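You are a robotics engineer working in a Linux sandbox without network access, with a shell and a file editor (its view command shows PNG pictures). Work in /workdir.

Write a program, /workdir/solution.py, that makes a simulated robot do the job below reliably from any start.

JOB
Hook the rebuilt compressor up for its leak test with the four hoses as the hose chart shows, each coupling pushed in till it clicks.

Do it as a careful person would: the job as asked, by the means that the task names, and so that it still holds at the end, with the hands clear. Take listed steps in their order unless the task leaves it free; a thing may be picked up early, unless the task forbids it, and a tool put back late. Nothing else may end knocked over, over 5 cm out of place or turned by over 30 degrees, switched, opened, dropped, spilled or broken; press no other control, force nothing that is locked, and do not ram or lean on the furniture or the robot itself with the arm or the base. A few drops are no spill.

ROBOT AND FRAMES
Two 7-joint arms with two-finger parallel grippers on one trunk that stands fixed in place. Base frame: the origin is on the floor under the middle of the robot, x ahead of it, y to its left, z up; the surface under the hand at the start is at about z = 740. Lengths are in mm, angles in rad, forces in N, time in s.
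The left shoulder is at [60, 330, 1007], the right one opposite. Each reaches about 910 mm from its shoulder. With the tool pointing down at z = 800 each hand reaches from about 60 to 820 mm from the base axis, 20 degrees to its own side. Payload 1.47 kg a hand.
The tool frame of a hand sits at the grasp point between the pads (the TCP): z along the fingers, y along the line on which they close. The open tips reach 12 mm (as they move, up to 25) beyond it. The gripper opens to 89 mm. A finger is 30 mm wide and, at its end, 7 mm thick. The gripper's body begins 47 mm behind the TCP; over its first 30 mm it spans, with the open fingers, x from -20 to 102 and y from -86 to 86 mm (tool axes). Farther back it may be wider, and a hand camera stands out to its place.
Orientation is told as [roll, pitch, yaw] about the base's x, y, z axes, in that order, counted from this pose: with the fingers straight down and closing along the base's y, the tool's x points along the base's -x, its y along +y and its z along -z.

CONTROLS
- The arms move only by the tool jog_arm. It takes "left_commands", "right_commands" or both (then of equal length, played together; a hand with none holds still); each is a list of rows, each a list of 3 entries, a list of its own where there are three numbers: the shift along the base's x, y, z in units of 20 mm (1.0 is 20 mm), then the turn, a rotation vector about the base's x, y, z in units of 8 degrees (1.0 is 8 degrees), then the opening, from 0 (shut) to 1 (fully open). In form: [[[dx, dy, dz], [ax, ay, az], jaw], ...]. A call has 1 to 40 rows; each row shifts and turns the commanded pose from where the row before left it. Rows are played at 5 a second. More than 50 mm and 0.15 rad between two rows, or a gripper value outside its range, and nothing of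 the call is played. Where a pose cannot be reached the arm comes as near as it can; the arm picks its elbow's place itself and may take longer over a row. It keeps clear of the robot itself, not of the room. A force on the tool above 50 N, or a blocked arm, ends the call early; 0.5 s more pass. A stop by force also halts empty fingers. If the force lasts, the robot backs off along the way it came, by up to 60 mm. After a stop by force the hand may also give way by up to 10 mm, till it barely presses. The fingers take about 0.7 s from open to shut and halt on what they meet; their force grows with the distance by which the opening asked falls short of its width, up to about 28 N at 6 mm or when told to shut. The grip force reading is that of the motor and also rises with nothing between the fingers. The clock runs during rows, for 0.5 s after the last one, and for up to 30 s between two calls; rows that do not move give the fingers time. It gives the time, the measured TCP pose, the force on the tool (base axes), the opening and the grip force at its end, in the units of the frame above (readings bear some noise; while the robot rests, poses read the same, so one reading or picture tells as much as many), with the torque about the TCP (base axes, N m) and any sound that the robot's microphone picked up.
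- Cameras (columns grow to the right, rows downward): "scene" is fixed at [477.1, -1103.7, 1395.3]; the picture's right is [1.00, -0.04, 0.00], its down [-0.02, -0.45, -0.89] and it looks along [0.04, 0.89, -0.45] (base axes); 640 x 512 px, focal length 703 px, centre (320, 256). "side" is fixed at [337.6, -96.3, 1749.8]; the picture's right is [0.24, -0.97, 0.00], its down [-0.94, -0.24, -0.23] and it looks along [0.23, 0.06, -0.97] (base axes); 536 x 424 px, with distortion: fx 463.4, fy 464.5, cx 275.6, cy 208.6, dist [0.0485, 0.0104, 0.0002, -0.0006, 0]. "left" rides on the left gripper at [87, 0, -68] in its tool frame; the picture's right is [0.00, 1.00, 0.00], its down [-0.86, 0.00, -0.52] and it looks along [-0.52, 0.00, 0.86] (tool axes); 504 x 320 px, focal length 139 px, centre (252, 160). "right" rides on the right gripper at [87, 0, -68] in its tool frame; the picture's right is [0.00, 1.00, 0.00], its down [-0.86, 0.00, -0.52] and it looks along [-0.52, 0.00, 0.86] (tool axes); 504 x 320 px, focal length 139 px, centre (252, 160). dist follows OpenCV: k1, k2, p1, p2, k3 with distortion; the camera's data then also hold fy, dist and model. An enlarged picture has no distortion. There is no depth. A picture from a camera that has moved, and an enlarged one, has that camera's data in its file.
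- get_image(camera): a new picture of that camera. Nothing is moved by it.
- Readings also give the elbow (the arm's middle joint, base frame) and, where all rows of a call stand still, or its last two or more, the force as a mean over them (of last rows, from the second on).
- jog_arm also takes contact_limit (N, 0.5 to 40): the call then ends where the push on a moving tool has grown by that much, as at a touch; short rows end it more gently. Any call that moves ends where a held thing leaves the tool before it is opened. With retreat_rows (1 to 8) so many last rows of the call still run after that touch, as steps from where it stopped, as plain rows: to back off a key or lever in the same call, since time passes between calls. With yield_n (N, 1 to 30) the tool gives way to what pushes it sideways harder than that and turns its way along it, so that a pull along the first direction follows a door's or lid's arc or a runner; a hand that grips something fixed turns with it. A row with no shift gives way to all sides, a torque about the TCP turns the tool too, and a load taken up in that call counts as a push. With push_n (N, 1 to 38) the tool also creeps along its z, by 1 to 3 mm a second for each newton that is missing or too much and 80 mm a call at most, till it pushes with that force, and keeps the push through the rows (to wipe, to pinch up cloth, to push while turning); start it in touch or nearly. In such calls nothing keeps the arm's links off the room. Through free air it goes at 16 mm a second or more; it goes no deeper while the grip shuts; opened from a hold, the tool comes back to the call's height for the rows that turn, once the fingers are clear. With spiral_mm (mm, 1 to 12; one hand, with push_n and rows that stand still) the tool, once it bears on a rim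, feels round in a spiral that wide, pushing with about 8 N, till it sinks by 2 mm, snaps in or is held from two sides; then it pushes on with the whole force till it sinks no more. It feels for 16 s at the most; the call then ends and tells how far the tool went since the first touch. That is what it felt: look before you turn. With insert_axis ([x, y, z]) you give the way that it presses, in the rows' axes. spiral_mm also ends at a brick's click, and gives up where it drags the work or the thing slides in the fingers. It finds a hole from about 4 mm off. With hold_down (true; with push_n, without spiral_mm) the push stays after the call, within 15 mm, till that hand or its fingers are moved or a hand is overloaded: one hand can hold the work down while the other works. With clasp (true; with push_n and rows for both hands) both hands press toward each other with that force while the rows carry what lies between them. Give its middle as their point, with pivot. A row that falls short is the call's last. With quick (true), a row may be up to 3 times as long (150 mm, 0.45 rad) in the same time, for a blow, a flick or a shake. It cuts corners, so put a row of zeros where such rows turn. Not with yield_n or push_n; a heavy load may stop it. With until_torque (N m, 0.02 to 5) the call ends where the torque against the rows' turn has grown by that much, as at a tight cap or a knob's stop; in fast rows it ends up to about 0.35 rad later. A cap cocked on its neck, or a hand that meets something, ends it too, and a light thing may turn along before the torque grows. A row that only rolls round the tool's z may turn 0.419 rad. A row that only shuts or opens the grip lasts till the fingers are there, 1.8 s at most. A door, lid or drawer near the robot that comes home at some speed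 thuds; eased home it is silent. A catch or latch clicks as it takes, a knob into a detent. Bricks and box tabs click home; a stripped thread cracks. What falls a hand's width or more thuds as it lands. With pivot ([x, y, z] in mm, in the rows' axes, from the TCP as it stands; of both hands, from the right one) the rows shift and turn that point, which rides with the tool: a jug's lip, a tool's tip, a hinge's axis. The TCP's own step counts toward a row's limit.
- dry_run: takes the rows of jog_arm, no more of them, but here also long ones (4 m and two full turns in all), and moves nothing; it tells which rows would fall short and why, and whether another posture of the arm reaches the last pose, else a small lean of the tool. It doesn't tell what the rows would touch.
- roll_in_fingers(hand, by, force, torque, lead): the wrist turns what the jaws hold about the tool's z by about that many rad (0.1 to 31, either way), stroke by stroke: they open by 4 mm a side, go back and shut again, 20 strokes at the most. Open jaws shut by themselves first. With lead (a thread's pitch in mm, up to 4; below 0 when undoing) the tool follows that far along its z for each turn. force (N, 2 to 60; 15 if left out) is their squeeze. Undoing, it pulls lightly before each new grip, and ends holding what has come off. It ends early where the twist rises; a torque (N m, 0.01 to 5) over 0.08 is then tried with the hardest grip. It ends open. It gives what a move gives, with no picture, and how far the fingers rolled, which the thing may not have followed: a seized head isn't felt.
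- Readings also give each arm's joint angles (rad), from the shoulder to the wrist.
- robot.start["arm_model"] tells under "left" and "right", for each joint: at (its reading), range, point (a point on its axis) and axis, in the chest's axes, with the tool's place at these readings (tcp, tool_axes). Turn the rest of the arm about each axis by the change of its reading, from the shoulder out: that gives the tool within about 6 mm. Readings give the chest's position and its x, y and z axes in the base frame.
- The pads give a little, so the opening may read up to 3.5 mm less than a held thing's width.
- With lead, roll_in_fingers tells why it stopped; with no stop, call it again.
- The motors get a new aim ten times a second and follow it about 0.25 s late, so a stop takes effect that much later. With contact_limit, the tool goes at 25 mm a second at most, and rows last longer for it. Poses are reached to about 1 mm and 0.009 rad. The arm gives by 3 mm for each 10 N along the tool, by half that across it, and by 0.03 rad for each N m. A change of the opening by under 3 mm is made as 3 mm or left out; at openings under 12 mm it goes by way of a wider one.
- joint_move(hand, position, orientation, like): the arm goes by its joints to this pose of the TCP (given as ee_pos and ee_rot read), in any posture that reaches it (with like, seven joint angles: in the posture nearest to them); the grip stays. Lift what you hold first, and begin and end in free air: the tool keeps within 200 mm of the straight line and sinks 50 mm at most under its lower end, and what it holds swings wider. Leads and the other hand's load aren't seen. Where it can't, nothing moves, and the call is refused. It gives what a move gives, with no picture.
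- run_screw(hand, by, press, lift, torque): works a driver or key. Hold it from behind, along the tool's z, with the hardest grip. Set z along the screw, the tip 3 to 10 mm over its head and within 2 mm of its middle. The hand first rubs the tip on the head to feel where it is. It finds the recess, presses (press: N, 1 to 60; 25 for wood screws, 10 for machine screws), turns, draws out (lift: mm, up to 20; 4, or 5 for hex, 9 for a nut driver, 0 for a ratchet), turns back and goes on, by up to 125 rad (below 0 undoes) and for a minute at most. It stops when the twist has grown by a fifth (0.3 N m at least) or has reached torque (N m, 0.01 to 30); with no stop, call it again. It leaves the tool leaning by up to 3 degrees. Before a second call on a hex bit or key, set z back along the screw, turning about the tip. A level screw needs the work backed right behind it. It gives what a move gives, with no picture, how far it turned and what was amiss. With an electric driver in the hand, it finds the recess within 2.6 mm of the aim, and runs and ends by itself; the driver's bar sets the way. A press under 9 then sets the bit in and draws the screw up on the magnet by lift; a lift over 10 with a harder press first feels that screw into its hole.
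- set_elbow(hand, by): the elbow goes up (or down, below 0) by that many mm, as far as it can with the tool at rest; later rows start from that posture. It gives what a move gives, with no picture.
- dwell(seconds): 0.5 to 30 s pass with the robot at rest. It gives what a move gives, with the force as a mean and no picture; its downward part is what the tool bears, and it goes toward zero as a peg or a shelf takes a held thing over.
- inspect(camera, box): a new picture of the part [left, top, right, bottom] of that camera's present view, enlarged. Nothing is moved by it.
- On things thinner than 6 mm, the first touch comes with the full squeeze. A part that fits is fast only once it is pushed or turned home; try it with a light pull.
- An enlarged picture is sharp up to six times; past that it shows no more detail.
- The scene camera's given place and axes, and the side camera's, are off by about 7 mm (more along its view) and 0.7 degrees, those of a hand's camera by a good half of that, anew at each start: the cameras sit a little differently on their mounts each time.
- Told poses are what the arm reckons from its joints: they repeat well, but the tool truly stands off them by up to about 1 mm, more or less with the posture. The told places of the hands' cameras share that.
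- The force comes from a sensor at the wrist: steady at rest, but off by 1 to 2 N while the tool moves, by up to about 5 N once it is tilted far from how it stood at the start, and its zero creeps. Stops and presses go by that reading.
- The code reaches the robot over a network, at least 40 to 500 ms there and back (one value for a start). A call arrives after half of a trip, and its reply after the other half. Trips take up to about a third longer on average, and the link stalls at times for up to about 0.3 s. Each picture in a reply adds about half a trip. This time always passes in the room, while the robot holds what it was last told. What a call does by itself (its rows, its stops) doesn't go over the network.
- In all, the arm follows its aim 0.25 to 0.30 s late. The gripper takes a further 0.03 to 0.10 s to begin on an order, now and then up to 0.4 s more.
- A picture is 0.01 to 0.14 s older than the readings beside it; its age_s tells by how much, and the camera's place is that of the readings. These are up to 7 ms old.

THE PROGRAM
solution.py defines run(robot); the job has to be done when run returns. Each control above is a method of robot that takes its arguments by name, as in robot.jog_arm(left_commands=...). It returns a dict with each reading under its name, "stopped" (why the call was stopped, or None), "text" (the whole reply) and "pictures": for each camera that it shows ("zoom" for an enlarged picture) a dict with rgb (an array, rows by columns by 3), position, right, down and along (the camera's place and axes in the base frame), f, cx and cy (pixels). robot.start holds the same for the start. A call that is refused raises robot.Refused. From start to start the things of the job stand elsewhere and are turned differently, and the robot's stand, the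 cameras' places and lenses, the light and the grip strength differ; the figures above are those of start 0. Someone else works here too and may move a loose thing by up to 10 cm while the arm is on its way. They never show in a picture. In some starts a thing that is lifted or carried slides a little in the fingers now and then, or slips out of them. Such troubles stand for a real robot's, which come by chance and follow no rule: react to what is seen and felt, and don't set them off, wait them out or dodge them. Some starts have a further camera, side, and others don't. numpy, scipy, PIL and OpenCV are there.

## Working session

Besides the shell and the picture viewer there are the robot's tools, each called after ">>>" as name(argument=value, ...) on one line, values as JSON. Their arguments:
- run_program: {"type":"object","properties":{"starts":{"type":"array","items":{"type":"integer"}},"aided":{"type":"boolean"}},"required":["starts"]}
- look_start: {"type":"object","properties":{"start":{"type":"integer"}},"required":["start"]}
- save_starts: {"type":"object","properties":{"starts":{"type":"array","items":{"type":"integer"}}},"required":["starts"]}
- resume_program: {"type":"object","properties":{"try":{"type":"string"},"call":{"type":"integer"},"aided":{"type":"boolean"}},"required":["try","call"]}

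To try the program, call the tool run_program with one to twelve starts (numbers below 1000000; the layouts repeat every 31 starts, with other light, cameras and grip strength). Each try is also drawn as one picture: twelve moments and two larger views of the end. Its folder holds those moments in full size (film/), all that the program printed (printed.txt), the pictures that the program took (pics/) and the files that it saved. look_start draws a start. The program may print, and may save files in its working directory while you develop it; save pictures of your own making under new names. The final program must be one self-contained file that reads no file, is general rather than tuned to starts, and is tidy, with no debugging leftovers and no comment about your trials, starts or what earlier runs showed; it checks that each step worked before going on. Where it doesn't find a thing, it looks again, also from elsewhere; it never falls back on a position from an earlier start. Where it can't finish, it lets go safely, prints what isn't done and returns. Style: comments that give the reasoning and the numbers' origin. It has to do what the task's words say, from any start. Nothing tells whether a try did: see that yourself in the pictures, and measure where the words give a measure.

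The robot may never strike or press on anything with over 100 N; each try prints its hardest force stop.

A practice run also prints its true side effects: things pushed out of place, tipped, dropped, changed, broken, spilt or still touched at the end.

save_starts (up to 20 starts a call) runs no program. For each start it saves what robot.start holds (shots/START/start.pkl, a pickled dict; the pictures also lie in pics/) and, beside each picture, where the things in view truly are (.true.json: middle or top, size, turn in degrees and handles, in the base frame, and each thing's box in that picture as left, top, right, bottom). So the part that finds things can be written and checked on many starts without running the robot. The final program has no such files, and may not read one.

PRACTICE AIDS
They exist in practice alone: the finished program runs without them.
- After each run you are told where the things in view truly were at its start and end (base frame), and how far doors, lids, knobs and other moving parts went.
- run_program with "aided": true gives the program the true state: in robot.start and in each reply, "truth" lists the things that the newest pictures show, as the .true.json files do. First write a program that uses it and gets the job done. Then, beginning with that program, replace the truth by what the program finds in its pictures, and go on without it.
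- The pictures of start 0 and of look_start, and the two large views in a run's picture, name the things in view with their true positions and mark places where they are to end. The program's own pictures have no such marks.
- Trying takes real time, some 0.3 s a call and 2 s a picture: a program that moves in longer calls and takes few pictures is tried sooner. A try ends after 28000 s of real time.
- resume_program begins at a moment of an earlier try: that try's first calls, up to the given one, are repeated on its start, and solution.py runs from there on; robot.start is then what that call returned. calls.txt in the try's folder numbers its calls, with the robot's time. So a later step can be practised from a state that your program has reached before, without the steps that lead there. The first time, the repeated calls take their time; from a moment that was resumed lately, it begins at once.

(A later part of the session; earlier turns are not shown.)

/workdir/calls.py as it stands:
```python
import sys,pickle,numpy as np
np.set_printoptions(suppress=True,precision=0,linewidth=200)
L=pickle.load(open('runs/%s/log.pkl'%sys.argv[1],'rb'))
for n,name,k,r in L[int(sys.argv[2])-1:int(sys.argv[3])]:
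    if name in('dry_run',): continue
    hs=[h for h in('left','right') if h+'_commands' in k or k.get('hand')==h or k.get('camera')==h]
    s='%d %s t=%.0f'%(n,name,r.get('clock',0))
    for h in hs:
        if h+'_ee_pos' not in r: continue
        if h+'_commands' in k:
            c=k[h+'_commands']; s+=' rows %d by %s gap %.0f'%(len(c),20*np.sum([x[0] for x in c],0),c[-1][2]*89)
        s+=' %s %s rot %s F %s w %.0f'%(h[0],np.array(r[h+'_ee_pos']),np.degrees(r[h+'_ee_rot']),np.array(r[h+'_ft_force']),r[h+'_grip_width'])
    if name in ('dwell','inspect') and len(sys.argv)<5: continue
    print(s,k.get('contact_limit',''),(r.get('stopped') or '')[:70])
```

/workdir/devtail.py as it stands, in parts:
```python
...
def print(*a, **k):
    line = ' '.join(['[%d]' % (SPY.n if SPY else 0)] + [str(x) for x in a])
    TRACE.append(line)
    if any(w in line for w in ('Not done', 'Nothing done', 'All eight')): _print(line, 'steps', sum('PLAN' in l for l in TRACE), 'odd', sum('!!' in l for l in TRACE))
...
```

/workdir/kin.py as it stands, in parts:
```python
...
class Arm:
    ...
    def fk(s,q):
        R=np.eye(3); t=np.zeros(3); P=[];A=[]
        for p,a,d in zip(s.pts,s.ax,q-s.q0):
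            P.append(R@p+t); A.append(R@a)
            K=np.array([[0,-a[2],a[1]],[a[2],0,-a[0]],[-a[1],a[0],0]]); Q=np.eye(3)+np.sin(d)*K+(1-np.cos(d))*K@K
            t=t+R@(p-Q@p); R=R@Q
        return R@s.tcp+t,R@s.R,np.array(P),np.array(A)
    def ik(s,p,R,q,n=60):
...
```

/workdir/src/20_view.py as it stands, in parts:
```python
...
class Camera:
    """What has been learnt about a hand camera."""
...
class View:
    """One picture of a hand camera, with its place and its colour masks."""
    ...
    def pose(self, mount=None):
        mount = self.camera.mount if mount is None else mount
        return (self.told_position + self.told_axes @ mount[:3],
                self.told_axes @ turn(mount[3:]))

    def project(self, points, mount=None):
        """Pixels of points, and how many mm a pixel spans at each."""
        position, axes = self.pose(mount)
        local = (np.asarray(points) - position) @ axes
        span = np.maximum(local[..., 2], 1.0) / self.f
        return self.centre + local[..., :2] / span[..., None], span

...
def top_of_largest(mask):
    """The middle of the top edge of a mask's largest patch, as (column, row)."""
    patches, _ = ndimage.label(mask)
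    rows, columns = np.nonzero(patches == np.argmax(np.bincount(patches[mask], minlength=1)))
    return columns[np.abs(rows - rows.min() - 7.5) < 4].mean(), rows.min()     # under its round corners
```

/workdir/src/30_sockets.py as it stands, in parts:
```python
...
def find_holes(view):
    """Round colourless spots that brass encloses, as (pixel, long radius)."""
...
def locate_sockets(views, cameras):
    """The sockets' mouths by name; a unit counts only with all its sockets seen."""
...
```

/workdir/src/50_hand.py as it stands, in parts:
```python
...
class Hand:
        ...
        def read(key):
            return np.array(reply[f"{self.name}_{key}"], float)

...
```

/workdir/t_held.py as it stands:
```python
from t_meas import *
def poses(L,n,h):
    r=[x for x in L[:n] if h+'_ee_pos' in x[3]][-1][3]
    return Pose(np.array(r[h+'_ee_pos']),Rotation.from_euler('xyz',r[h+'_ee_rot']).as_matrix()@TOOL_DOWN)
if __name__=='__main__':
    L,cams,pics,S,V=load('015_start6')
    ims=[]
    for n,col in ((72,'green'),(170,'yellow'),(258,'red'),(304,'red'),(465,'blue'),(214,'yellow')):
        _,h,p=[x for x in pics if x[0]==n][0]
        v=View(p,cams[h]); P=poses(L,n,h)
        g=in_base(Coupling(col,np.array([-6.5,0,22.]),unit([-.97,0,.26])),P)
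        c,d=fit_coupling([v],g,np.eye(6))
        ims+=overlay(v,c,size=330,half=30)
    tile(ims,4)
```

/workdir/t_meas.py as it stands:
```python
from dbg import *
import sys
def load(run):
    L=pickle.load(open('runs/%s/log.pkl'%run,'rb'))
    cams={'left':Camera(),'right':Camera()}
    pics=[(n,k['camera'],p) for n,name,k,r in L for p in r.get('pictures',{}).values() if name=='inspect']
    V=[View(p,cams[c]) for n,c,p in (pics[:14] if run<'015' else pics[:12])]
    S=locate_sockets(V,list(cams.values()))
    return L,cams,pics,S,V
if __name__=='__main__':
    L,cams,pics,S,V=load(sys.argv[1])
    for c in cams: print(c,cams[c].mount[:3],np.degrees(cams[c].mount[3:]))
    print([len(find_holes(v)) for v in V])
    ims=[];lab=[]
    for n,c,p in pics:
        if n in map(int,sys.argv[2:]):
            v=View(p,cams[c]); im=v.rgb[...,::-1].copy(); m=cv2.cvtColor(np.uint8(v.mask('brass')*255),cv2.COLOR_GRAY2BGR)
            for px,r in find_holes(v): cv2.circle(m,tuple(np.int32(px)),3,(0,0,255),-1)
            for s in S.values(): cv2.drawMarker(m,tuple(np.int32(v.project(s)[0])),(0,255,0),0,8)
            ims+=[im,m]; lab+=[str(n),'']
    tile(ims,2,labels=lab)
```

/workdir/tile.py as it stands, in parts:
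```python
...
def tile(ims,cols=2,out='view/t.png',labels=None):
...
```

```bash
cd /workdir && cat > t_cal.py <<'E'
from t_held import *
S0={'INLET':(675,285,844),'N2':(675,170,811),'GAS':(675,75,792),'VAC':(675,25,792),'LOW':(675,-25,792),'HIGH':(675,-75,792),'S':(675,-275.6,890),'D':(675,-323.7,890)}
def tipfit(view,pose,width):
    places = pose.position + np.array([[15.0, side * (width / 2 + 4.1), 23.7] for side in (-1, 1)]) @ pose.axes.T
    expected = view.project(places,np.zeros(6))[0]
    dark = ndimage.binary_opening(view.light < 0.45 * np.median(view.light), iterations=3)
    left = np.arange(view.size[0]) < expected[:, 0].mean()
    pixels = np.array([top_of_largest(dark & half) for half in (left, ~left)])
    return places,pixels,expected
def load3(run):
    L=pickle.load(open('runs/%s/log.pkl'%run,'rb'))
    cams={'left':Camera(),'right':Camera()}
    pics=[(n,k['camera'],p) for n,name,k,r in L for p in r.get('pictures',{}).values() if name=='inspect']
    k=0; tips={}
    while pics[k][2]['f']>500:
        n,h,p=pics[k]; k+=1; v=View(p,cams[h]); w=[x for x in L[:n] if h+'_ee_pos' in x[3]][-1][3][h+'_grip_width']
        places,pixels,exp=tipfit(v,poses(L,n,h),w); tips[h]=(v,places,pixels,exp,w)
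        cams[h].fingertips=[(v,*pair) for pair in zip(places,pixels)]
    V=[View(p,cams[c]) for n,c,p in pics[k:k+12]]
    S=locate_sockets(V,list(cams.values()))
    return L,cams,pics,S,V,tips
if __name__=='__main__':
  ims=[]
  for run in sys.argv[1:]:
    L,cams,pics,S,V,tips=load3(run)
    off=np.round((S['VAC']-S0['VAC'])/50)*50; off[2]=0
    T=[np.array(v)+off for v in S0.values()]
    print(run,'socket err',np.mean([S[k]-S0[k]-off for k in S],0))
    for h in cams:
        obs=[]
        for n,c,p in pics:
            if c!=h: continue
            v=View(p,cams[c])
            for px,r in find_holes(v):
                for t in T:
                    q,span=v.project(t)
                    if np.linalg.norm(q-px)*span<5 and 0.8<r*span/5.8<1.25: obs.append((v,px,t,span*v.f))
        sp=np.array([4.]*3+[.007]*3)
        f=lambda x:np.concatenate([(v.project(t,x*sp)[0]-px)*d/v.f/0.5 for v,px,t,d in obs]+[x*0.5])
        res=least_squares(f,np.zeros(6),loss='soft_l1'); m=res.x*sp
        v,places,pixels,exp,w=tips[h]
        print('  ',h,len(obs),'own',cams[h].mount[:3],np.degrees(cams[h].mount[3:]),'truth',m[:3],np.degrees(m[3:]),'w',w,'tip res own',(pixels-v.project(places)[0]).ravel().round(),'truth',(pixels-v.project(places,m)[0]).ravel().round())
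        im=v.rgb[60:260,112:392,::-1].copy(); [cv2.drawMarker(im,(int(a)-112,int(b)-60),(0,0,255),0,8) for a,b in pixels]; ims.append(im)
  tile(ims,6)
E
python3 t_cal.py 016_start{2,3,4,5,7,8,9,10,11,12,13,14}
```

```text
016_start2 socket err [-0.58 -0.19  0.24]
   left 57 own [ 1.   -0.37 -0.66] [ 0.11 -0.05  0.35] truth [ 1.04  0.42 -0.2 ] [ 0.38 -0.1   0.36] w 28.0 tip res own [0. 0. 0. 0.] truth [ 1.  1. -1.  1.]
   right 17 own [-3.03 -4.2  13.55] [-0.39  0.06 -0.24] truth [-3.2  -3.66 13.62] [-0.17  0.07 -0.19] w 28.0 tip res own [-0.  0.  0.  0.] truth [-1.  1. -1.  1.]
016_start3 socket err [ 0.12 -0.13  0.49]
   left 68 own [-3.44  0.22 -5.93] [-0.41  0.75 -0.48] truth [-2.75  1.05 -5.45] [-0.23  0.6  -0.54] w 27.6 tip res own [1. 0. 2. 0.] truth [3. 2. 3. 2.]
   right 45 own [ 0.18 -1.9  -7.1 ] [-0.57  0.62 -0.33] truth [ 0.91 -1.21 -5.34] [-0.41  0.4  -0.47] w 28.0 tip res own [-0. -0.  3.  1.] truth [3. 1. 3. 1.]
016_start4 socket err [0.81 0.63 0.25]
   left 55 own [-5.18  0.82 -2.02] [0.1  0.   0.17] truth [-5.19  0.64 -1.76] [-0.04  0.12  0.09] w 28.1 tip res own [ 1. -0. -1.  0.] truth [2. 0. 0. 0.]
   right 42 own [ 3.16  2.57 -0.88] [0.51 0.22 0.12] truth [3.72 2.96 0.18] [0.47 0.15 0.17] w 28.1 tip res own [ 0. -1.  1. -0.] truth [3. 1. 2. 2.]
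016_start5 socket err [-0.56  0.44 -0.47]
   left 57 own [-1.8  -1.35 -1.85] [-0.06 -0.06 -0.2 ] truth [-1.36 -0.45 -1.53] [ 0.29 -0.07 -0.11] w 27.9 tip res own [-0.  0.  1.  0.] truth [2. 1. 2. 1.]
   right 37 own [-0.92  0.05  0.14] [-0.22 -0.05  0.12] truth [-0.79  0.56 -0.9 ] [-0.12  0.    0.28] w 27.6 tip res own [ 1.  0. -0. -1.] truth [1. 2. 2. 2.]
016_start7 socket err [-0.13  0.63 -0.03]
   left 57 own [ 0.27  1.26 -2.6 ] [-0.15 -0.24 -0.03] truth [ 0.61  1.76 -2.26] [ 0.01 -0.22  0.09] w 27.5 tip res own [-1.  0.  1.  0.] truth [1. 1. 3. 1.]
   right 38 own [-5.78 -3.03 -2.79] [0.01 0.04 0.25] truth [-4.08 -2.02 -2.84] [ 0.15 -0.13  0.26] w 27.9 tip res own [-0.  1.  4. -2.] truth [ 6.  5. 10.  1.]
016_start8 socket err [-0.06 -0.56 -0.06]
   left 53 own [-4.13 -3.17  6.08] [-0.43  0.2   0.03] truth [-4.02 -2.87  6.24] [-0.36  0.06  0.07] w 28.1 tip res own [1. 0. 0. 1.] truth [ 0.  1. -1.  1.]
   right 21 own [-4.24 -3.22 10.61] [-0.48 -0.14  0.17] truth [-3.27 -1.34 11.3 ] [-0.02 -0.34 -0.12] w 28.1 tip res own [ 0. -0.  0.  0.] truth [4. 5. 3. 5.]
016_start9 socket err [-0.18 -0.54  0.1 ]
   left 51 own [1.18 2.67 4.54] [-0.23  0.77 -0.29] truth [1.93 3.56 4.63] [ 0.01  0.54 -0.34] w 27.6 tip res own [ 2. -0.  1.  0.] truth [3. 2. 3. 2.]
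   right 50 own [-1.34  2.69 -5.92] [ 0.15  0.2  -0.46] truth [-2.02  3.2  -6.17] [ 0.26  0.25 -0.38] w 27.9 tip res own [0. 0. 1. 0.] truth [-2.  1. -1.  1.]
016_start10 socket err [0.62 1.09 0.96]
   left 50 own [ 2.    2.55 -1.78] [-0.65 -0.02 -0.01] truth [ 3.18  3.11 -0.5 ] [-0.61 -0.01  0.04] w 27.9 tip res own [-2. -0.  1.  1.] truth [5. 2. 6. 2.]
   right 45 own [-1.57  2.16 -3.66] [-0.14  0.14 -0.22] truth [-1.53  3.31 -2.62] [-0.07  0.28 -0.07] w 27.9 tip res own [-1.  0. -0. -0.] truth [1. 4. 1. 4.]
016_start11 socket err [1.19 1.49 0.46]
   left 55 own [ 3.41 -0.59  1.  ] [-0.51 -0.49  0.09] truth [3.69 0.19 1.78] [-0.48 -0.23  0.1 ] w 28.1 tip res own [-1.  0. -1. -0.] truth [4. 3. 3. 3.]
   right 56 own [-2.25 -1.3   7.72] [0.67 0.41 0.42] truth [-1.17 -1.24  8.62] [0.36 0.34 0.42] w 28.1 tip res own [ 0. -1.  0. -1.] truth [6. 2. 4. 2.]
016_start12 socket err [ 0.05 -0.39 -0.9 ]
   left 36 own [-3.01  4.28  5.42] [-0.5   0.23 -0.05] truth [-3.04  4.04  4.54] [-0.53  0.16 -0.04] w 28.0 tip res own [ 1. -0.  0.  1.] truth [-0. -1.  0.  0.]
   right 37 own [ 1.   -0.62  5.06] [-0.04  0.26  0.6 ] truth [ 1.89 -0.13  4.46] [0.06 0.03 0.6 ] w 27.6 tip res own [-0. -0.  2.  1.] truth [1. 1. 5. 3.]
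016_start13 socket err [-0.05 -0.49  0.33]
   left 39 own [-2.81  0.35  7.52] [-0.31  0.18 -0.03] truth [-2.51  0.87  7.83] [-0.19  0.04 -0.09] w 27.9 tip res own [ 1. -0.  0.  1.] truth [1. 1. 0. 2.]
   right 40 own [-3.92 -1.41 -2.58] [-0.62  0.63  0.25] truth [-3.73 -0.37 -1.91] [-0.35  0.53  0.1 ] w 27.9 tip res own [1. 0. 3. 0.] truth [1. 2. 2. 2.]
016_start14 socket err [0.96 0.68 0.84]
   left 51 own [-1.67 -3.08 -4.61] [0.17 0.36 0.3 ] truth [ 0.68 -2.11 -3.47] [0.31 0.07 0.25] w 28.0 tip res own [-0.  0.  2.  0.] truth [9. 3. 9. 2.]
   right 50 own [-0.82 -2.01  3.4 ] [0.13 0.14 0.12] truth [ 0.55 -1.51  4.51] [ 0.02 -0.01  0.15] w 28.0 tip res own [ 1. -0.  1.  0.] truth [7. 2. 5. 3.]
```

View /workdir/view/t.png

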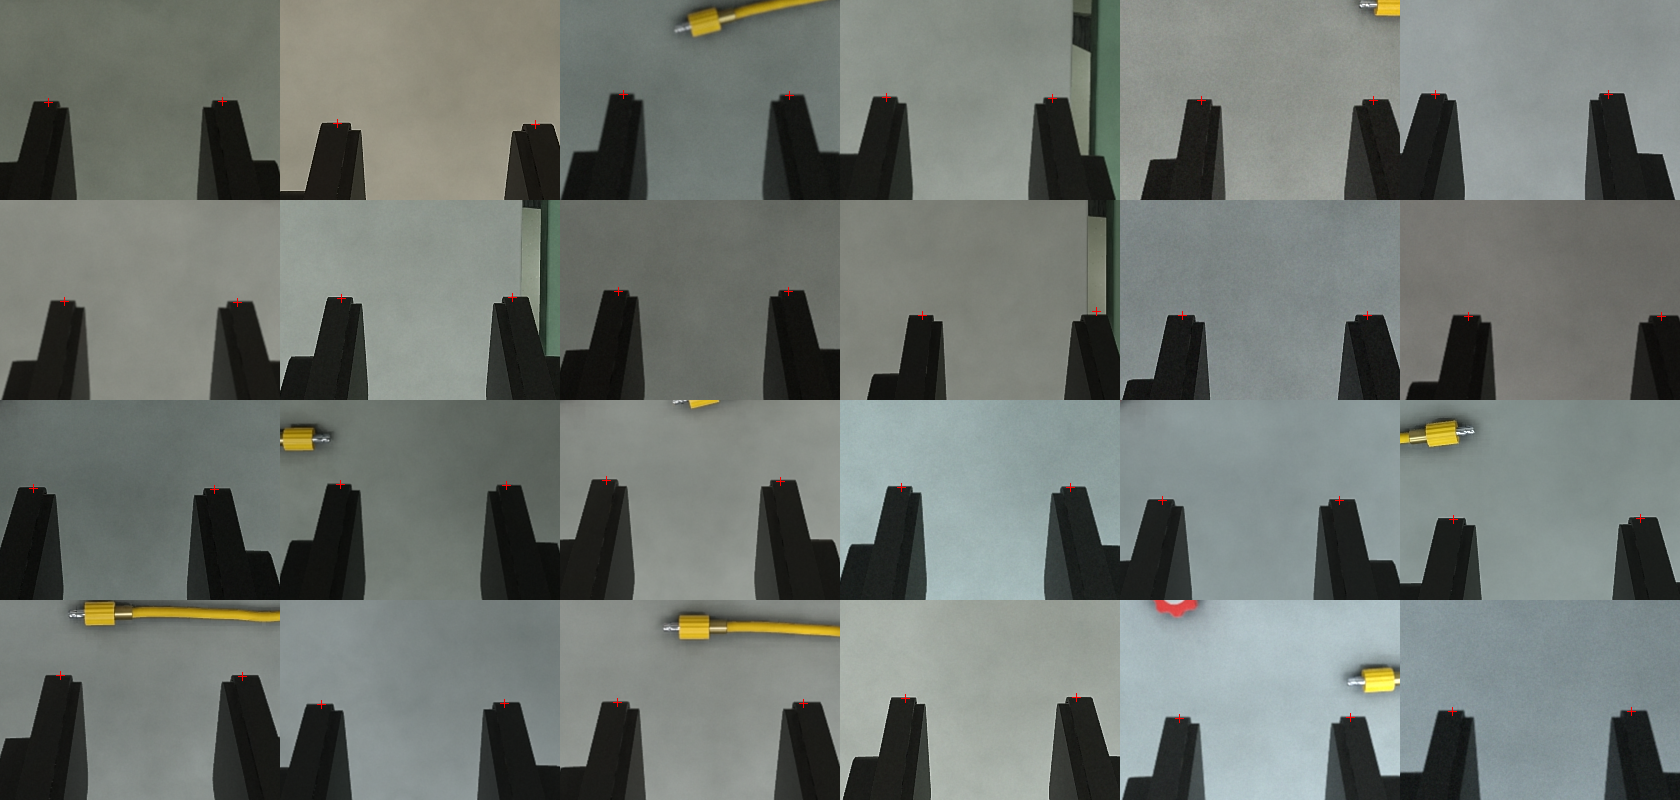

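```bash
cd /workdir && cat > odd.py <<'E'
import sys,re
for run in sys.argv[1:]:
    T=open(f'runs/{run}/trace.txt').read().split('\n')
    steps=[]
    for l in T:
        if 'PLAN' in l: steps.append([])
        if steps and re.search(r'PLAN| pick | width |!!| push | rake ',l): steps[-1].append(l)
    for st in steps:
        ok=sum(' push ' in l for l in st)==1 and any('True' in l for l in st) and not any('!!' in l for l in st)
        if ok: continue
        print(run[4:],end=' ')
        for l in st:
            l=re.sub(r' +',' ',l).replace('jog_arm ','').replace('the commanded pose is now the measured one','').replace('the force on the tool ','')
            if ' push ' in l: l=re.sub(r'(True|False).*',r'\1',l)
            if ' rake ' in l: l=l[:60]
            l=re.sub(r' \((left|right) hand\)','',l)
            print('   '+l[:170])
E
python3 odd.py 016_start{3,5,7,8,9,10,14}; python3 odd.py 016_start4 | head -3
```

```text
start3    [108] PLAN left green N2 Grip 9
   [115] pick left [ 0.44 -0.56 -0.7 ] 0.26 28.0 [-0.48 0.84 1.85] [-0.1 0.73 -0.68] [0.04 0.04] ERR [-0.5 -0.31 -1.44] tilt 47/46
   [116] !! ['stopped in row 9: changed by as much as was asked; the commanded pose now li']
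   [116] width 28.4 [-0.1 0.1 0.5] [-2.49 3.3 17.24] depth 2.0
start3    [134] PLAN left green N2 Grip 25
   [141] pick left [ 0.12 -0.66 -0.74] 0.26 28.0 [-0.55 0.38 1.89] [-0.09 0.73 -0.68] [0.04 0.04] ERR [-0.32 -0.35 -1.77] tilt 47/46
   [142] !! ['stopped in row 5: changed by as much as was asked; the commanded pose now li']
   [142] width 28.0 [-1.7 0.1 0.6] [-0.76 15.29 33.08] depth 2.0
start3    [160] PLAN left green N2 Rake 40
   [163] !! ['stopped in row 8: changed by as much as was asked; the commanded pose now li']
   [163] rake left Rake(pose=Pose(position=array([671.23, 471.7
start3    [229] PLAN left red HIGH Grip 76
   [236] pick left [ 0. 0. -1.] 0.26 28.0 [0.95 1.3 1.66] [0.37 0.93 0.01] [0.05 0.05] ERR [ 0.96 -0.43 -0.32] tilt 90/89
   [238] width 16.4 [-0.2 0.1 1.1] [ 0.72 -0.37 0.12] depth -1.2
   [259] !! ['the left forearm leant on something, up to 40 N', 'heard: snap', 'stopped in row 3: the arm was blocked (forearm on something outside); the commanded pose is n
   [259] push 24.3/0 21.5/1 20.3/4 19.8/6 19.0/9 18.6/11 15.6/11 15.5/15 15.5/18 14.9/22 14.9/24 14.2/28 14.1/30 14.0/34 13.7/37 10.2/-8 [-6.2 2.2 -7.5] True
   [260] !! ['the left forearm leant on something, up to 20 N']
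   [261] !! ['the left forearm leant on something, up to 29 N', 'stopped in row 1: the arm was blocked (forearm on something outside); the commanded pose is now th']
start5    [360] PLAN left blue LOW Grip 87
   [367] pick left [-0. -0.02 -1. ] 0.26 28.0 [-0.08 -0.4 0.17] [0.04 1. 0.02] [0.07 0.08] ERR [-0.93 -0.33 -0.81] tilt 91/90
   [368] !! ['stopped in row 7: changed by as much as was asked; the commanded pose now li']
   [368] width 27.9 [-1.2 0. -0.2] [ 0.95 -6.58 25.26] depth -1.0
start5    [386] PLAN left blue LOW Rake 103
   [389] rake left Rake(pose=Pose(position=array([693.6 , 222.3
start5    [408] PLAN left blue LOW Grip 64
   [415] pick left [ 0.01 -0.02 -1. ] 0.26 28.0 [-0.28 -0.39 0.29] [-0.43 0.9 0.01] [0.05 0.12] ERR [-1.02 -0.32 -0.67] tilt 90/90
   [417] width 16.3 [-1.5 -0.2 2.5] [ 0. -0.67 0.61] depth -0.7
   [439] !! ['heard: snap', 'stopped in row 3: passed its limit at 50 N (the readings are from after the ']
   [439] push 24.2/0 21.7/1 21.2/5 20.3/7 19.8/10 16.9/10 16.8/13 16.8/16 16.7/20 16.7/24 16.6/27 16.5/31 16.4/33 16.1/36 13.7/36 8.0/1 [ 0.2 -1. 1.3] True
start7    [295] PLAN right blue S Rake 56
   [298] rake right Rake(pose=Pose(position=array([771.26, -97.
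   [301] !! ['heard: thud']
start8    [165] PLAN left red HIGH Grip 74
   [172] pick left [-0. -0.01 -1. ] 0.26 22.0 [1.04 0.33 0.27] [0.06 1. 0.02] [0.06 0.07] ERR [ 1.3 -0.69 -0.4 ] tilt 90/90
   [174] width 16.5 [-0.6 -0.1 0.1] [-0.25 0.01 0.68] depth -0.9
   [175] !! ['heard: thud', 'stopped in row 9: the held thing left the tool; ']
start8    [376] PLAN left blue LOW Rake 104
   [379] !! ['stopped in row 8: changed by as much as was asked; the commanded pose now li']
   [379] rake left Rake(pose=Pose(position=array([670.81, 214.6
start8    [537] PLAN left yellow VAC Grip 20
   [544] pick left [ 0.96 -0.25 -0.1 ] 0.26 28.0 [-2.09 1.18 2.37] [-0.1 0.05 -0.99] [0.24 0.37] ERR [-2.3 1.34 0.74] tilt 6/1
   [546] width 17.7 [-1.3 0.5 0.4] [ 0.37 -1.04 -0.23] depth 2.0
   [547] !! ['heard: pop', 'stopped in row 2: changed by as much as was asked; the commanded pose now li']
   [548] !! ['stopped in row 6: changed by as much as was asked; the commanded pose now li']
start9    [341] PLAN left blue LOW Grip 96
   [348] pick left [-0. -0.01 -1. ] 0.26 28.0 [ 1.69 0.93 -1.44] [0.02 1. 0.03] [0.06 0.07] ERR [ 0.5 -0.69 -0.89] tilt 91/90
   [349] !! ['stopped in row 8: changed by as much as was asked; the commanded pose now li']
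   [349] width 27.9 [ 1.2 -1.2 0.2] [ 0.18 -7.38 24.55] depth -1.7
start9    [367] PLAN left blue LOW Rake 107
   [370] !! ['stopped in row 4: changed by as much as was asked; the commanded pose now li']
   [370] rake left Rake(pose=Pose(position=array([638.93, 118.0
start9    [389] PLAN left blue LOW Rake 108
   [392] !! ['stopped in row 9: changed by as much as was asked; the commanded pose now li']
   [392] rake left Rake(pose=Pose(position=array([614.7 , 74.1 
start10    [65] PLAN left green GAS Grip 67
   [72] pick left [-0. 0.01 -1. ] 0.26 22.0 [1.21 1.3 0.08] [ 0.01 -1. 0.01] [0.03 0.04] ERR [1.1 3.08 1.14] tilt 90/90
   [74] width 16.3 [ 0.1 0.2 -0.1] [0.09 0.38 0.23] depth -0.2
   [83] push 25.4/3 25.5/6 25.4/10 25.3/14 [-2. 1.3 14. ] False
   [104] !! ['heard: snap', 'stopped in row 1: passed its limit at 50 N (the readings are from after the ']
   [104] push 23.5/0 21.9/2 20.7/5 19.9/7 19.3/10 16.9/10 16.8/14 16.7/18 16.7/21 16.7/25 16.6/28 16.1/31 15.8/34 12.2/34 6.0/2 [1.2 0.3 1.5] True
start14    [408] PLAN right blue LOW Grip 22
   [415] pick right [ 0.92 -0. -0.38] 0.26 28.0 [ 0.26 1.06 -5.03] [-0.42 0.32 -0.85] [0.1 0.15] ERR [ 0.29 0.75 -0.63] tilt 31/31
   [416] !! ['stopped in row 11: changed by as much as was asked; the commanded pose now ']
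   [417] width 16.4 [-4.6 -3.2 0.8] [-5.07 -1.43 3.02] depth 2.0
   [438] push 23.3/0 21.4/0 19.3/4 18.1/6 17.7/9 15.1/8 15.0/12 14.7/16 14.7/18 13.8/22 13.8/26 13.8/28 13.6/32 13.5/35 6.6/30 [ 1.4 -0.2 30.2] True
start14    [529] PLAN right blue S Grip 20
   [536] pick right [ 0.82 -0.57 -0.05] 0.26 28.0 [ 0.86 -0.88 -0.6 ] [-0.05 -0.01 -1. ] [0.1 0.26] ERR [ 0.61 -0.66 -0.79] tilt 2/1
   [538] width 17.2 [ 1. -0.4 -0.4] [ 0.71 -0.15 0.06] depth 2.0
   [539] !! ['stopped in row 2: changed by as much as was asked; the commanded pose now l']
   [540] !! ['stopped in row 1: changed by as much as was asked; the commanded pose now l']
start14    [623] PLAN right blue S Rake 46
   [626] !! ['stopped in row 4: changed by as much as was asked; the commanded pose now l']
   [626] rake right Rake(pose=Pose(position=array([ 692.28, -31
   [627] !! ['stopped in row 4: changed by as much as was asked; the commanded pose now l']
start4    [208] PLAN left blue LOW Rake 131
   [211] rake left Rake(pose=Pose(position=array([619.92, 220.5
start4    [522] PLAN left yellow VAC Grip 13
```

```bash
cd /workdir && cat kin.py joints.py | head -60; python3 calls.py 016_start3 238 262 x | cut -c1-170 | sed -n '1,6p;18,30p'; grep "\[259\] push" runs/016_start3/trace.txt | sed 's/.*True//'
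```

```text
from base import *
class Arm:
    def __init__(s,start,h):
        m=start['arm_model'][h]; C=np.array(start['chest axes']).T; o=np.array(start['chest position'])
        s.q0=np.array(m['at']); s.lim=np.array(m['range'])
        s.pts=np.array(m['point'])@C.T+o; s.ax=np.array(m['axis'])@C.T; s.ax/=np.linalg.norm(s.ax,axis=1)[:,None]
        s.tcp=C@m['tcp']+o; s.R=C@np.array(m['tool_axes']).T
    def fk(s,q):
        R=np.eye(3); t=np.zeros(3); P=[];A=[]
        for p,a,d in zip(s.pts,s.ax,q-s.q0):
            P.append(R@p+t); A.append(R@a)
            K=np.array([[0,-a[2],a[1]],[a[2],0,-a[0]],[-a[1],a[0],0]]); Q=np.eye(3)+np.sin(d)*K+(1-np.cos(d))*K@K
            t=t+R@(p-Q@p); R=R@Q
        return R@s.tcp+t,R@s.R,np.array(P),np.array(A)
    def ik(s,p,R,q,n=60):
        q=np.array(q,float)
        for i in range(n):
            x,Q,P,A=s.fk(q); e=np.r_[(p-x)/300,logm(R@Q.T)]
            if np.abs(e).max()<1e-4: return q
            J=np.vstack([np.cross(A,x-P).T/300,A.T])
            dq=J.T@np.linalg.solve(J@J.T+1e-3*np.eye(6),e); dq*=min(1,0.4/np.abs(dq).max())
            q=np.clip(q+dq,s.lim[:,0],s.lim[:,1])
        return None
if __name__=='__main__':
    np.set_printoptions(suppress=True,precision=2,linewidth=170)
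    st=pickle.load(open('shots/0/start.pkl','rb'))
    A=Arm(st,'left')
    x,R,P,_=A.fk(np.array([2.51,-1.004,-2.241,2.323,0.148,-1.311,-0.752])); print(x,'\n',R,'\n',P)
    rng=np.random.default_rng(0)
    for S,yaw,th in (([675,-25,792],0,20),([675,-25,792],-25,20),([675,170,811],0,20),([675,170,811],-20,20)):
        t=np.radians(th); R=rv([0,0,np.radians(yaw)])@frame([np.cos(t),0,-np.sin(t)],UP); p=np.array(S)+[0,0,14]-R@[0,0,21]
        sols=[A.ik(p,R,rng.uniform(A.lim[:,0],A.lim[:,1])) for i in range(150)]
        sols=[q for q in sols if q is not None]
        out=[]
        for q in sols:
            P=A.fk(q)[2]
            if P[3,2]>950: out.append(np.r_[q,P[3],P[4]])
        out=np.array(out); out=out[np.lexsort((out[:,8],out[:,5]>0))]
        print(S,yaw,th,len(sols)); print(out[::max(1,len(out)//9)])
import sys,pickle,numpy as np
from kin import Arm
np.set_printoptions(suppress=True,precision=2,linewidth=200)
L=pickle.load(open('runs/%s/log.pkl'%sys.argv[1],'rb'))
st=pickle.load(open('shots/%d/start.pkl'%(int(sys.argv[1].split('start')[1])%31),'rb'))
A={h:Arm(st,h) for h in('left','right')}
lo,hi=(int(sys.argv[2]),int(sys.argv[3])) if len(sys.argv)>2 else (0,1e9)
last={}
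for n,name,k,r in L:
    if name not in('jog_arm','joint_move') or not lo<=n<=hi: continue
    h='left' if 'left_commands' in k or k.get('hand')=='left' else 'right'
    p=np.array(r[h+'_ee_pos'])
    if h in last and np.linalg.norm(p-last[h])<50 and name!='joint_move': continue
    last[h]=p; q=np.array(r[h+'_joint angles']); P=A[h].fk(q)[2]
    print(n,name[:3],h[0],'%.0f'%r['clock'],p.round(),q,'elb',np.round(r[h+'_elbow']),'j6',P[5].round())
238 jog_arm t=577 rows 2 by [0. 0. 0.] gap 0 l [550. 419. 769.] rot [  0. -15.  68.] F [-0.  0.  1.] w 16  
239 jog_arm t=600 rows 30 by [ 112. -394.   86.] gap 0 l [662.  25. 854.] rot [ -0.  75. 180.] F [1. 0. 0.] w 16 15.0 
240 dwell t=602  
241 inspect t=0  
242 jog_arm t=605 rows 3 by [ -8.  -1. -22.] gap 0 l [655.  24. 832.] rot [ -0.  75. 180.] F [1. 0. 0.] w 16 15.0 
243 dwell t=606  
255 jog_arm t=625 rows 3 by [-0.  0. -3.] gap 0 l [653.  24. 818.] rot [ -0.  78. 180.] F [-2.  1. 28.] w 16  
256 jog_arm t=627 rows 3 by [-0.  0. -3.] gap 0 l [653.  24. 818.] rot [  -0.   78. -180.] F [-0.  2. 31.] w 16  
257 jog_arm t=628 rows 3 by [-0.  0. -3.] gap 0 l [653.  24. 818.] rot [  -0.   78. -180.] F [-0.  2. 35.] w 16  
258 jog_arm t=630 rows 3 by [-0.  0. -3.] gap 0 l [653.  25. 818.] rot [   0.   79. -179.] F [ 1.  1. 38.] w 16  
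259 jog_arm t=632 rows 3 by [ 0.  0. -3.] gap 0 l [654.  24. 814.] rot [   0.   78. -179.] F [-6.  3. -7.] w 16  stopped in row 3 (left hand): the arm was blocked (forear
260 jog_arm t=634 rows 2 by [0. 0. 0.] gap 32 l [654.  24. 814.] rot [  -0.   78. -180.] F [1. 0. 1.] w 32  
261 jog_arm t=635 rows 17 by [-158.   -1.  236.] gap 32 l [653.  20. 820.] rot [   1.   79. -179.] F [1. 1. 0.] w 32 15.0 stopped in row 1 (left hand): the arm was blocke
262 jog_arm t=642 rows 20 by [-185.    3.  230.] gap 32 l [508.  22. 846.] rot [   1.   78. -178.] F [1. 0. 1.] w 32 15.0 
 [ 1.69  1.83 -1.32  1.6   2.73 -0.04 -0.87] [ 76.   45.9 918.1]
```

View /workdir/runs/016_start3/film.png

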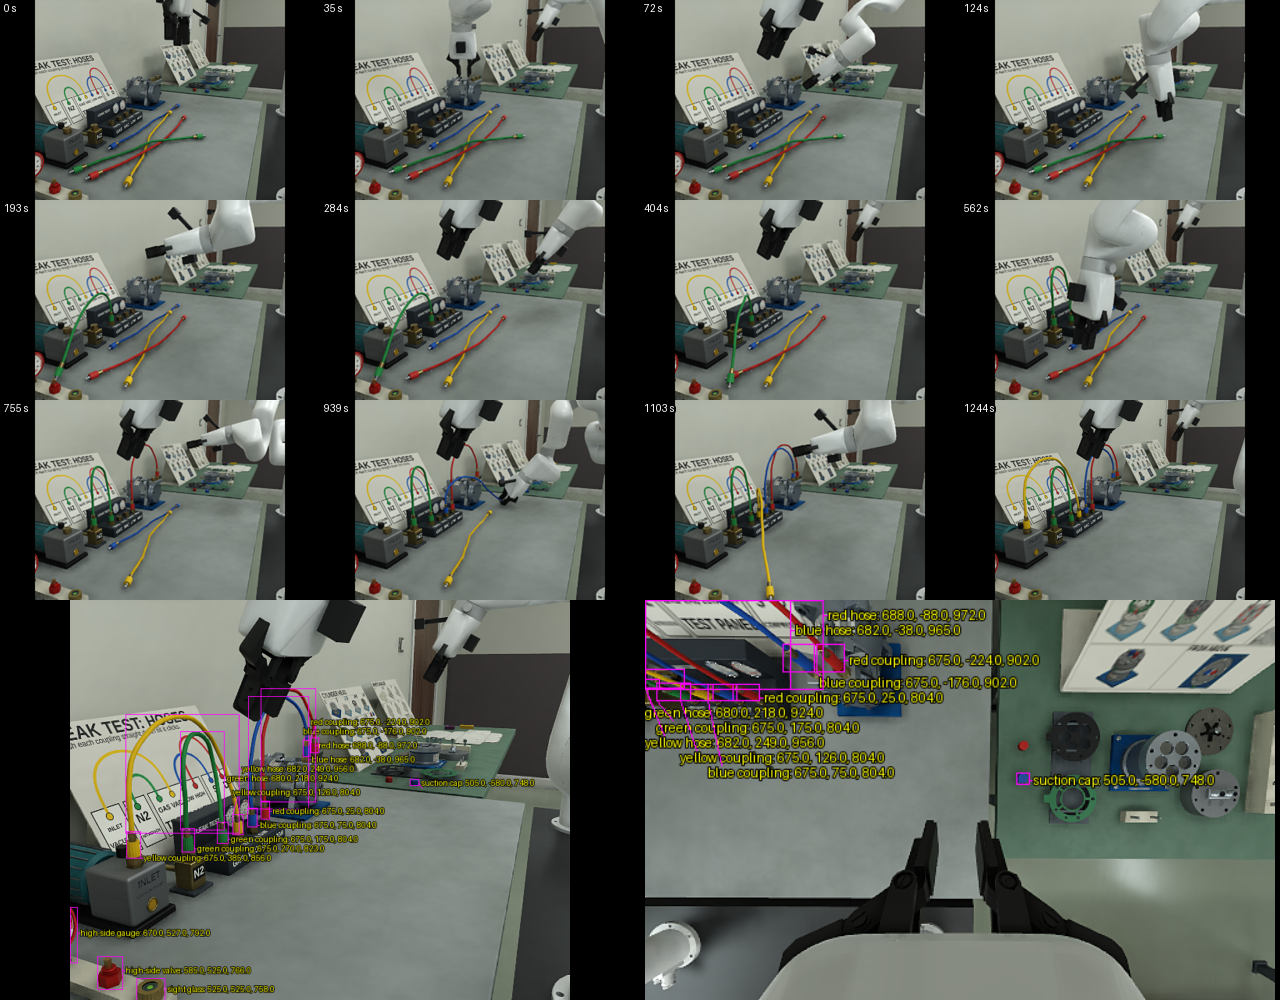

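```bash
cd /workdir && cat > t_wrist.py <<'E'
import sys,pickle,numpy as np,re
from kin import Arm
np.set_printoptions(suppress=True,precision=2,linewidth=200)
rows=[]
for run in sys.argv[1:]:
    L=pickle.load(open('runs/%s/log.pkl'%run,'rb'))
    st=pickle.load(open('shots/%d/start.pkl'%(int(run.split('start')[1])%31),'rb'))
    A={h:Arm(st,h) for h in('left','right')}
    for l in open('runs/%s/trace.txt'%run):
        if 'PLAN' in l: w=l.split(); h,sock=w[2],w[4]; n0=int(w[0][1:-1])
        if ' push ' in l and 'True' in l:
            n=int(l[1:l.index(']')]); r=L[n-1][3]; q=np.array(r[h+'_joint angles']); x,R,P,_=A[h].fk(q)
            se=[(k['by'],) for _,name,k,_ in L[n0:n] if name=='set_elbow']
            loc=(P[5]-x)@R
            rows.append((P[5][2],run[4:],h[0],sock,q,np.round(r[h+'_elbow']),loc.round(),round(np.arctan2(loc[1],loc[0]),2),np.round(se).ravel()))
rows.sort(key=lambda r:r[0])
for r in rows[:int(len(rows)*0.42)]: print('%.0f'%r[0],*r[1:])
pickle.dump(rows,open('wrist.pkl','wb'))
E
python3 t_wrist.py 016_start{2,3,4,5,7,8,9,10,11,12,13,14}
```

```text
817 start4 r VAC [ 1.7   1.83 -1.31  1.62  1.27  0.02  0.58] [ 74. -46. 920.] [ -63.   42. -247.] 2.55 []
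818 start3 l HIGH [ 1.69  1.83 -1.32  1.6   2.73 -0.04 -0.87] [ 76.  46. 918.] [ -49.   58. -247.] 2.27 []
824 start14 l HIGH [ 1.14  1.69 -0.73  0.5   2.2  -0.78 -1.09] [210.  84. 934.] [ -35.   67. -247.] 2.05 [-17.]
825 start12 r GAS [ 1.7   1.94 -1.45  1.53  0.82  0.13  1.14] [ 78. -55. 895.] [ -32.   69. -247.] 2.0 []
829 start7 l HIGH [ 1.51  1.81 -1.36  1.41  2.8  -0.05 -1.01] [129.  52. 926.] [ -40.   65. -247.] 2.13 []
834 start4 r VAC [-1.47 -1.69  1.92  1.68  0.9  -0.07  0.82] [ 79. -37. 956.] [ -52.   56. -247.] 2.32 [-35.]
839 start3 l LOW [-0.18  1.72  1.26  1.75 -0.   -1.58 -1.29] [352. 331. 947.] [ -21.   73. -247.] 1.86 [-169.]
839 start13 l LOW [-0.    1.73  1.28  1.58  0.04 -1.57 -1.27] [347. 280. 947.] [ -22.   73. -247.] 1.87 [-153.]
840 start11 l INLET [ 0.32  0.8  -0.2   2.3   0.15 -1.3   0.14] [ 297.  264. 1174.] [ -75.  -11. -247.] -3.0 []
840 start7 l LOW [-0.14  1.74  1.3   1.57 -0.01 -1.43 -1.31] [351. 319. 945.] [ -19.   74. -247.] 1.83 [-122.]
844 start2 l HIGH [-0.01  1.73  1.3   1.58  0.05 -1.56 -1.29] [347. 282. 946.] [ -21.   73. -247.] 1.85 [-149.]
847 start12 l HIGH [ 0.18  1.72  1.3   1.37  0.12 -1.52 -1.28] [335. 230. 951.] [ -22.   73. -247.] 1.86 [-114.]
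847 start13 l HIGH [ 0.18  1.7   1.28  1.37  0.15 -1.51 -1.26] [335. 228. 956.] [ -23.   72. -247.] 1.88 [-131.]
849 start10 l HIGH [ 0.4   1.72  1.31  1.06  0.19 -1.42 -1.29] [305. 171. 950.] [ -21.   73. -247.] 1.86 [-69.]
852 start11 r VAC [ 0.18  1.71  1.32  1.36  0.12 -1.52 -1.29] [ 334. -229.  952.] [ -21.  -73. -247.] -1.85 [-128.]
853 start8 l GAS [ 1.35  1.81 -1.28  2.08  0.23 -0.77  1.58] [170.  67. 922.] [   1.  -76. -247.] -1.56 []
854 start8 l HIGH [ 0.04  1.71  1.32  1.39  0.1  -1.4  -1.32] [346. 269. 953.] [ -19.   74. -247.] 1.82 [-130.]
858 start5 l GAS [ 1.36  1.8  -1.29  2.08  0.19 -0.77  1.59] [169.  66. 925.] [   2.  -76. -247.] -1.55 []
859 start14 r GAS [ 0.18  1.71  1.33  1.36  0.15 -1.5  -1.31] [ 335. -229.  954.] [ -20.  -73. -247.] -1.83 [-125.]
861 start4 l HIGH [ 1.7   1.7  -1.28  1.92  0.24 -0.25  1.51] [ 74.  37. 955.] [  -4.  -76. -247.] -1.63 [-94.]
863 start9 l INLET [ 2.55 -1.04 -2.3   2.28  0.07 -1.34 -0.71] [ 306.  449. 1125.] [ -58.   50. -247.] 2.43 []
867 start14 l INLET [ 2.71 -1.02 -2.32  2.23  0.21 -1.37 -0.69] [ 320.  407. 1130.] [ -59.   48. -247.] 2.45 []
870 start14 l N2 [-0.36  1.73  1.32  1.93 -0.02 -1.58 -1.39] [347. 384. 947.] [ -14.   75. -247.] 1.75 [-200.]
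873 start5 l N2 [ 2.35 -1.75 -1.82  2.03 -0.1  -1.26 -1.48] [297. 497. 942.] [  -7.   76. -247.] 1.66 [-138.]
873 start3 l INLET [ 2.12 -1.18 -2.14  2.33 -0.13 -1.17 -0.93] [ 245.  547. 1092.] [ -46.   61. -247.] 2.21 []
874 start2 l INLET [ 2.17 -1.09 -2.2   2.34 -0.11 -1.16 -0.82] [ 249.  532. 1116.] [ -52.   56. -247.] 2.32 []
876 start5 l LOW [ 1.52  1.91 -1.43  1.96 -0.01 -0.48  1.91] [124.  58. 903.] [  25.  -72. -247.] -1.24 [-123.]
877 start7 l INLET [ 2.18 -1.27 -2.09  2.15 -0.09 -1.08 -1.01] [ 261.  540. 1069.] [ -40.   65. -247.] 2.13 []
877 start8 l INLET [ 2.19 -1.26 -2.1   2.14 -0.08 -1.07 -0.99] [ 263.  538. 1072.] [ -42.   64. -247.] 2.15 []
878 start12 l INLET [ 2.25 -1.2  -2.11  2.32 -0.02 -1.26 -0.96] [ 274.  520. 1089.] [ -43.   62. -247.] 2.18 []
879 start7 l N2 [ 2.36 -1.71 -1.83  2.04 -0.06 -1.26 -1.46] [301. 497. 954.] [  -8.   76. -247.] 1.68 [-140.]
879 start8 l LOW [ 1.52  1.88 -1.42  1.96 -0.02 -0.5   1.9 ] [127.  56. 911.] [  24.  -72. -247.] -1.25 [-98.]
880 start13 l INLET [ 2.25 -1.21 -2.1   2.32 -0.01 -1.26 -0.98] [ 273.  523. 1086.] [ -43.   63. -247.] 2.17 []
881 start9 l N2 [-0.53  1.74  1.33  2.05 -0.03 -1.53 -1.44] [333. 431. 946.] [ -10.   75. -247.] 1.7 [-210.]
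881 start10 l INLET [ 2.35 -1.32 -2.04  2.28  0.02 -1.36 -1.09] [ 297.  504. 1056.] [ -35.   67. -247.] 2.06 []
881 start10 l N2 [ 2.62 -1.69 -1.83  2.05  0.01 -1.52 -1.4 ] [336. 430. 958.] [ -13.   75. -247.] 1.75 [-142.]
884 start2 l LOW [-1.49 -1.76  1.81  2.15  0.01 -0.55  1.78] [ 88.  42. 939.] [  16.  -74. -247.] -1.36 [-112.]
884 start13 l N2 [ 2.46 -1.72 -1.83  2.14 -0.03 -1.46 -1.45] [315. 473. 950.] [  -9.   75. -247.] 1.69 [-143.]
884 start8 l N2 [ 2.36 -1.73 -1.8   2.04 -0.04 -1.27 -1.49] [300. 497. 949.] [  -6.   76. -247.] 1.65 [-140.]
885 start14 r LOW [-1.46 -1.85  1.77  2.15 -0.05 -0.53  1.92] [ 80. -47. 915.] [  26.   72. -247.] 1.23 [-49.]
885 start12 l N2 [ 2.45 -1.73 -1.82  2.14 -0.04 -1.46 -1.47] [313. 475. 947.] [  -8.   76. -247.] 1.67 [-122.]
```

```bash
cd /workdir && cat > t_self.py <<'E'
import pickle,numpy as np
from kin import Arm
np.set_printoptions(suppress=True,precision=2,linewidth=200)
rows=pickle.load(open('wrist.pkl','rb'))
for r in rows[:5]:
    st=pickle.load(open('shots/%d/start.pkl'%(int(r[1][5:])%31),'rb')); A=Arm(st,'left' if r[2]=='l' else 'right')
    q0=r[4]; x,R,P,_=A.fk(q0); print(r[1:4],q0)
    for sg in (1,-1):
        q=q0.copy(); prev=None; out=[]
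        for i in range(41):
            xx,Q,P,Ax=A.fk(q); J=np.vstack([np.cross(Ax,xx-P).T/300,Ax.T]); n=np.linalg.svd(J)[2][-1]
            if prev is None: n*=sg*np.sign(n[6])
            else: n*=np.sign(n@prev)
            prev=n
            if i%5==0: out.append('e%.0f,%.0f W%.0f q6 %.1f q7 %.1f'%(P[3][1],P[3][2],P[5][2],q[5],q[6]))
            q2=A.ik(x,R,q+0.08*n)
            if q2 is None or np.abs(q2-q).max()<0.01: out.append('limit'); break
            q=q2
        print('   ',' | '.join(out))
print(A.lim)
E
python3 t_self.py; python3 joints.py 016_start3 229 262;  python3 joints.py 016_start12 230 330 | head -12
```

```text
('start4', 'r', 'VAC') [ 1.7   1.83 -1.31  1.62  1.27  0.02  0.58]
    e-46,919 W817 q6 0.0 q7 0.6 | e-39,944 W826 q6 -0.1 q7 0.8 | e-37,958 W841 q6 -0.1 q7 1.0 | e-35,967 W859 q6 -0.1 q7 1.3 | e-35,974 W878 q6 -0.1 q7 1.6 | e-34,981 W898 q6 -0.1 q7 1.8 | e-34,988 W916 q6 -0.1 q7 2.1 | e-34,998 W931 q6 -0.1 q7 2.4 | e-34,1014 W941 q6 -0.0 q7 2.6
    e-46,919 W817 q6 0.0 q7 0.6 | e-61,879 W813 q6 0.2 q7 0.5 | limit
('start3', 'l', 'HIGH') [ 1.69  1.83 -1.32  1.6   2.73 -0.04 -0.87]
    e46,918 W818 q6 -0.0 q7 -0.9 | e52,901 W803 q6 -0.0 q7 -0.6 | e63,875 W794 q6 0.1 q7 -0.3 | limit
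    e46,918 W818 q6 -0.0 q7 -0.9 | e43,932 W837 q6 -0.1 q7 -1.2 | limit
('start14', 'l', 'HIGH') [ 1.14  1.69 -0.73  0.5   2.2  -0.78 -1.09]
    e84,934 W824 q6 -0.8 q7 -1.1 | e80,945 W817 q6 -0.8 q7 -1.0 | e82,951 W814 q6 -0.9 q7 -0.9 | e87,951 W815 q6 -1.0 q7 -0.9 | e92,944 W819 q6 -1.1 q7 -1.0 | e93,932 W826 q6 -1.1 q7 -1.1 | e92,920 W827 q6 -1.0 q7 -1.1 | e93,916 W826 q6 -1.0 q7 -1.1 | e95,915 W826 q6 -0.9 q7 -1.1
    e84,934 W824 q6 -0.8 q7 -1.1 | e93,922 W827 q6 -0.8 q7 -1.1 | e95,917 W826 q6 -0.9 q7 -1.1 | e95,915 W826 q6 -0.9 q7 -1.1 | e93,916 W826 q6 -1.0 q7 -1.1 | e92,922 W827 q6 -1.1 q7 -1.1 | e94,935 W824 q6 -1.1 q7 -1.1 | e92,946 W818 q6 -1.0 q7 -1.0 | e86,952 W814 q6 -1.0 q7 -0.9
('start12', 'r', 'GAS') [ 1.7   1.94 -1.45  1.53  0.82  0.13  1.14]
    e-55,895 W825 q6 0.1 q7 1.1 | e-47,918 W840 q6 0.1 q7 1.4 | e-41,936 W858 q6 0.0 q7 1.6 | e-38,953 W877 q6 0.0 q7 1.8 | e-36,971 W893 q6 0.1 q7 2.1 | e-35,992 W907 q6 0.1 q7 2.3 | e-36,1018 W917 q6 0.2 q7 2.5 | e-42,1050 W921 q6 0.3 q7 2.6 | e-54,1083 W923 q6 0.5 q7 2.7
    e-55,895 W825 q6 0.1 q7 1.1 | e-67,869 W814 q6 0.2 q7 1.0 | limit
('start7', 'l', 'HIGH') [ 1.51  1.81 -1.36  1.41  2.8  -0.05 -1.01]
    e52,926 W829 q6 -0.0 q7 -1.0 | e56,910 W812 q6 -0.0 q7 -0.7 | e63,887 W800 q6 0.0 q7 -0.4 | limit
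    e52,926 W829 q6 -0.0 q7 -1.0 | e50,939 W849 q6 -0.1 q7 -1.3 | limit
[[-3.05  3.05]
 [-2.02  2.06]
 [-3.05  3.05]
 [-0.05  3.16]
 [-3.05  3.05]
 [-1.66  3.11]
 [-3.05  3.05]]
230 jog l 554 [ 454.  426. 1050.] [ 0.75 -0.5  -0.7   2.18 -0.59  1.32 -1.72] elb [   7.  426. 1284.] j6 [ 356.  386. 1285.]
231 jog l 562 [455. 426. 875.] [ 0.77 -0.25 -0.92  2.52 -0.66  0.74 -1.62] elb [  60.  388. 1299.] j6 [ 357.  391. 1112.]
234 jog l 570 [545. 408. 811.] [ 0.72  0.36 -0.81  2.27  0.04  0.51 -2.04] elb [ 189.  267. 1268.] j6 [ 447.  343. 1041.]
239 jog l 600 [662.  25. 854.] [ 1.66  1.63 -1.31  1.64  2.72  0.01 -1.07] elb [ 85.  35. 975.] j6 [414. -41. 882.]
262 jog l 642 [508.  22. 846.] [ 2.17  1.68 -1.2   2.05  2.65 -0.1  -0.79] elb [-63.  64. 957.] j6 [255. -33. 845.]
230 jog r 482 [652. 126. 819.] [ 1.7   1.9  -1.43  1.54  0.82  0.12  1.1 ] elb [ 78. -51. 905.] j6 [403.  59. 832.]
239 jog r 509 [ 494.  124. 1048.] [ 2.25  0.99 -1.56  2.05 -0.71  0.27  1.82] elb [ -54. -106. 1167.] j6 [ 256.   51. 1116.]
240 jog r 512 [ 430. -420. 1080.] [ 2.38  0.75 -2.81  2.47  0.53  1.   -0.67] elb [ -45. -205. 1256.] j6 [ 262. -374. 1271.]
241 joi r 518 [ 430. -421. 1080.] [ 0.25 -0.78 -0.43  2.49 -0.3   0.91 -0.01] elb [-102. -394. 1248.] j6 [ 248. -420. 1262.]
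242 jog l 520 [354. 200. 973.] [ 0.3  -0.98  0.28  2.95 -0.08  0.64  0.58] elb [-149.  381. 1213.] j6 [ 166.  241. 1145.]
245 jog l 524 [ 430.  409. 1001.] [ 0.14 -0.69 -0.37  2.67 -0.22  0.71 -0.07] elb [ -86.  369. 1263.] j6 [ 256.  404. 1192.]
248 jog l 527 [ 430.  421. 1079.] [ 0.13 -0.76 -0.34  2.5  -0.2   0.89 -0.09] elb [-101.  369. 1254.] j6 [ 247.  413. 1261.]
249 jog r 530 [354. -99. 975.] [ 0.35 -0.69  0.47  2.74 -0.18  0.61  0.92] elb [ -88. -359. 1263.] j6 [ 181. -160. 1157.]
252 jog r 533 [ 430. -311. 1001.] [ 0.24 -0.7  -0.17  2.69 -0.22  0.71  0.22] elb [ -83. -375. 1264.] j6 [ 257. -328. 1193.]
255 jog r 537 [ 430. -419. 1079.] [ 0.2  -0.77 -0.39  2.49 -0.26  0.9  -0.04] elb [-101. -384. 1251.] j6 [ 248. -416. 1262.]
257 jog l 541 [ 474.  376. 1050.] [ 0.48 -0.84 -0.69  2.7  -0.37  0.43 -0.9 ] elb [ -93.  448. 1233.] j6 [ 251.  423. 1172.]
258 jog l 551 [474. 377. 812.] [ 1.62 -0.52 -2.02  2.9  -0.21 -0.57 -1.35] elb [ 115.  492. 1251.] j6 [251. 390. 944.]
```

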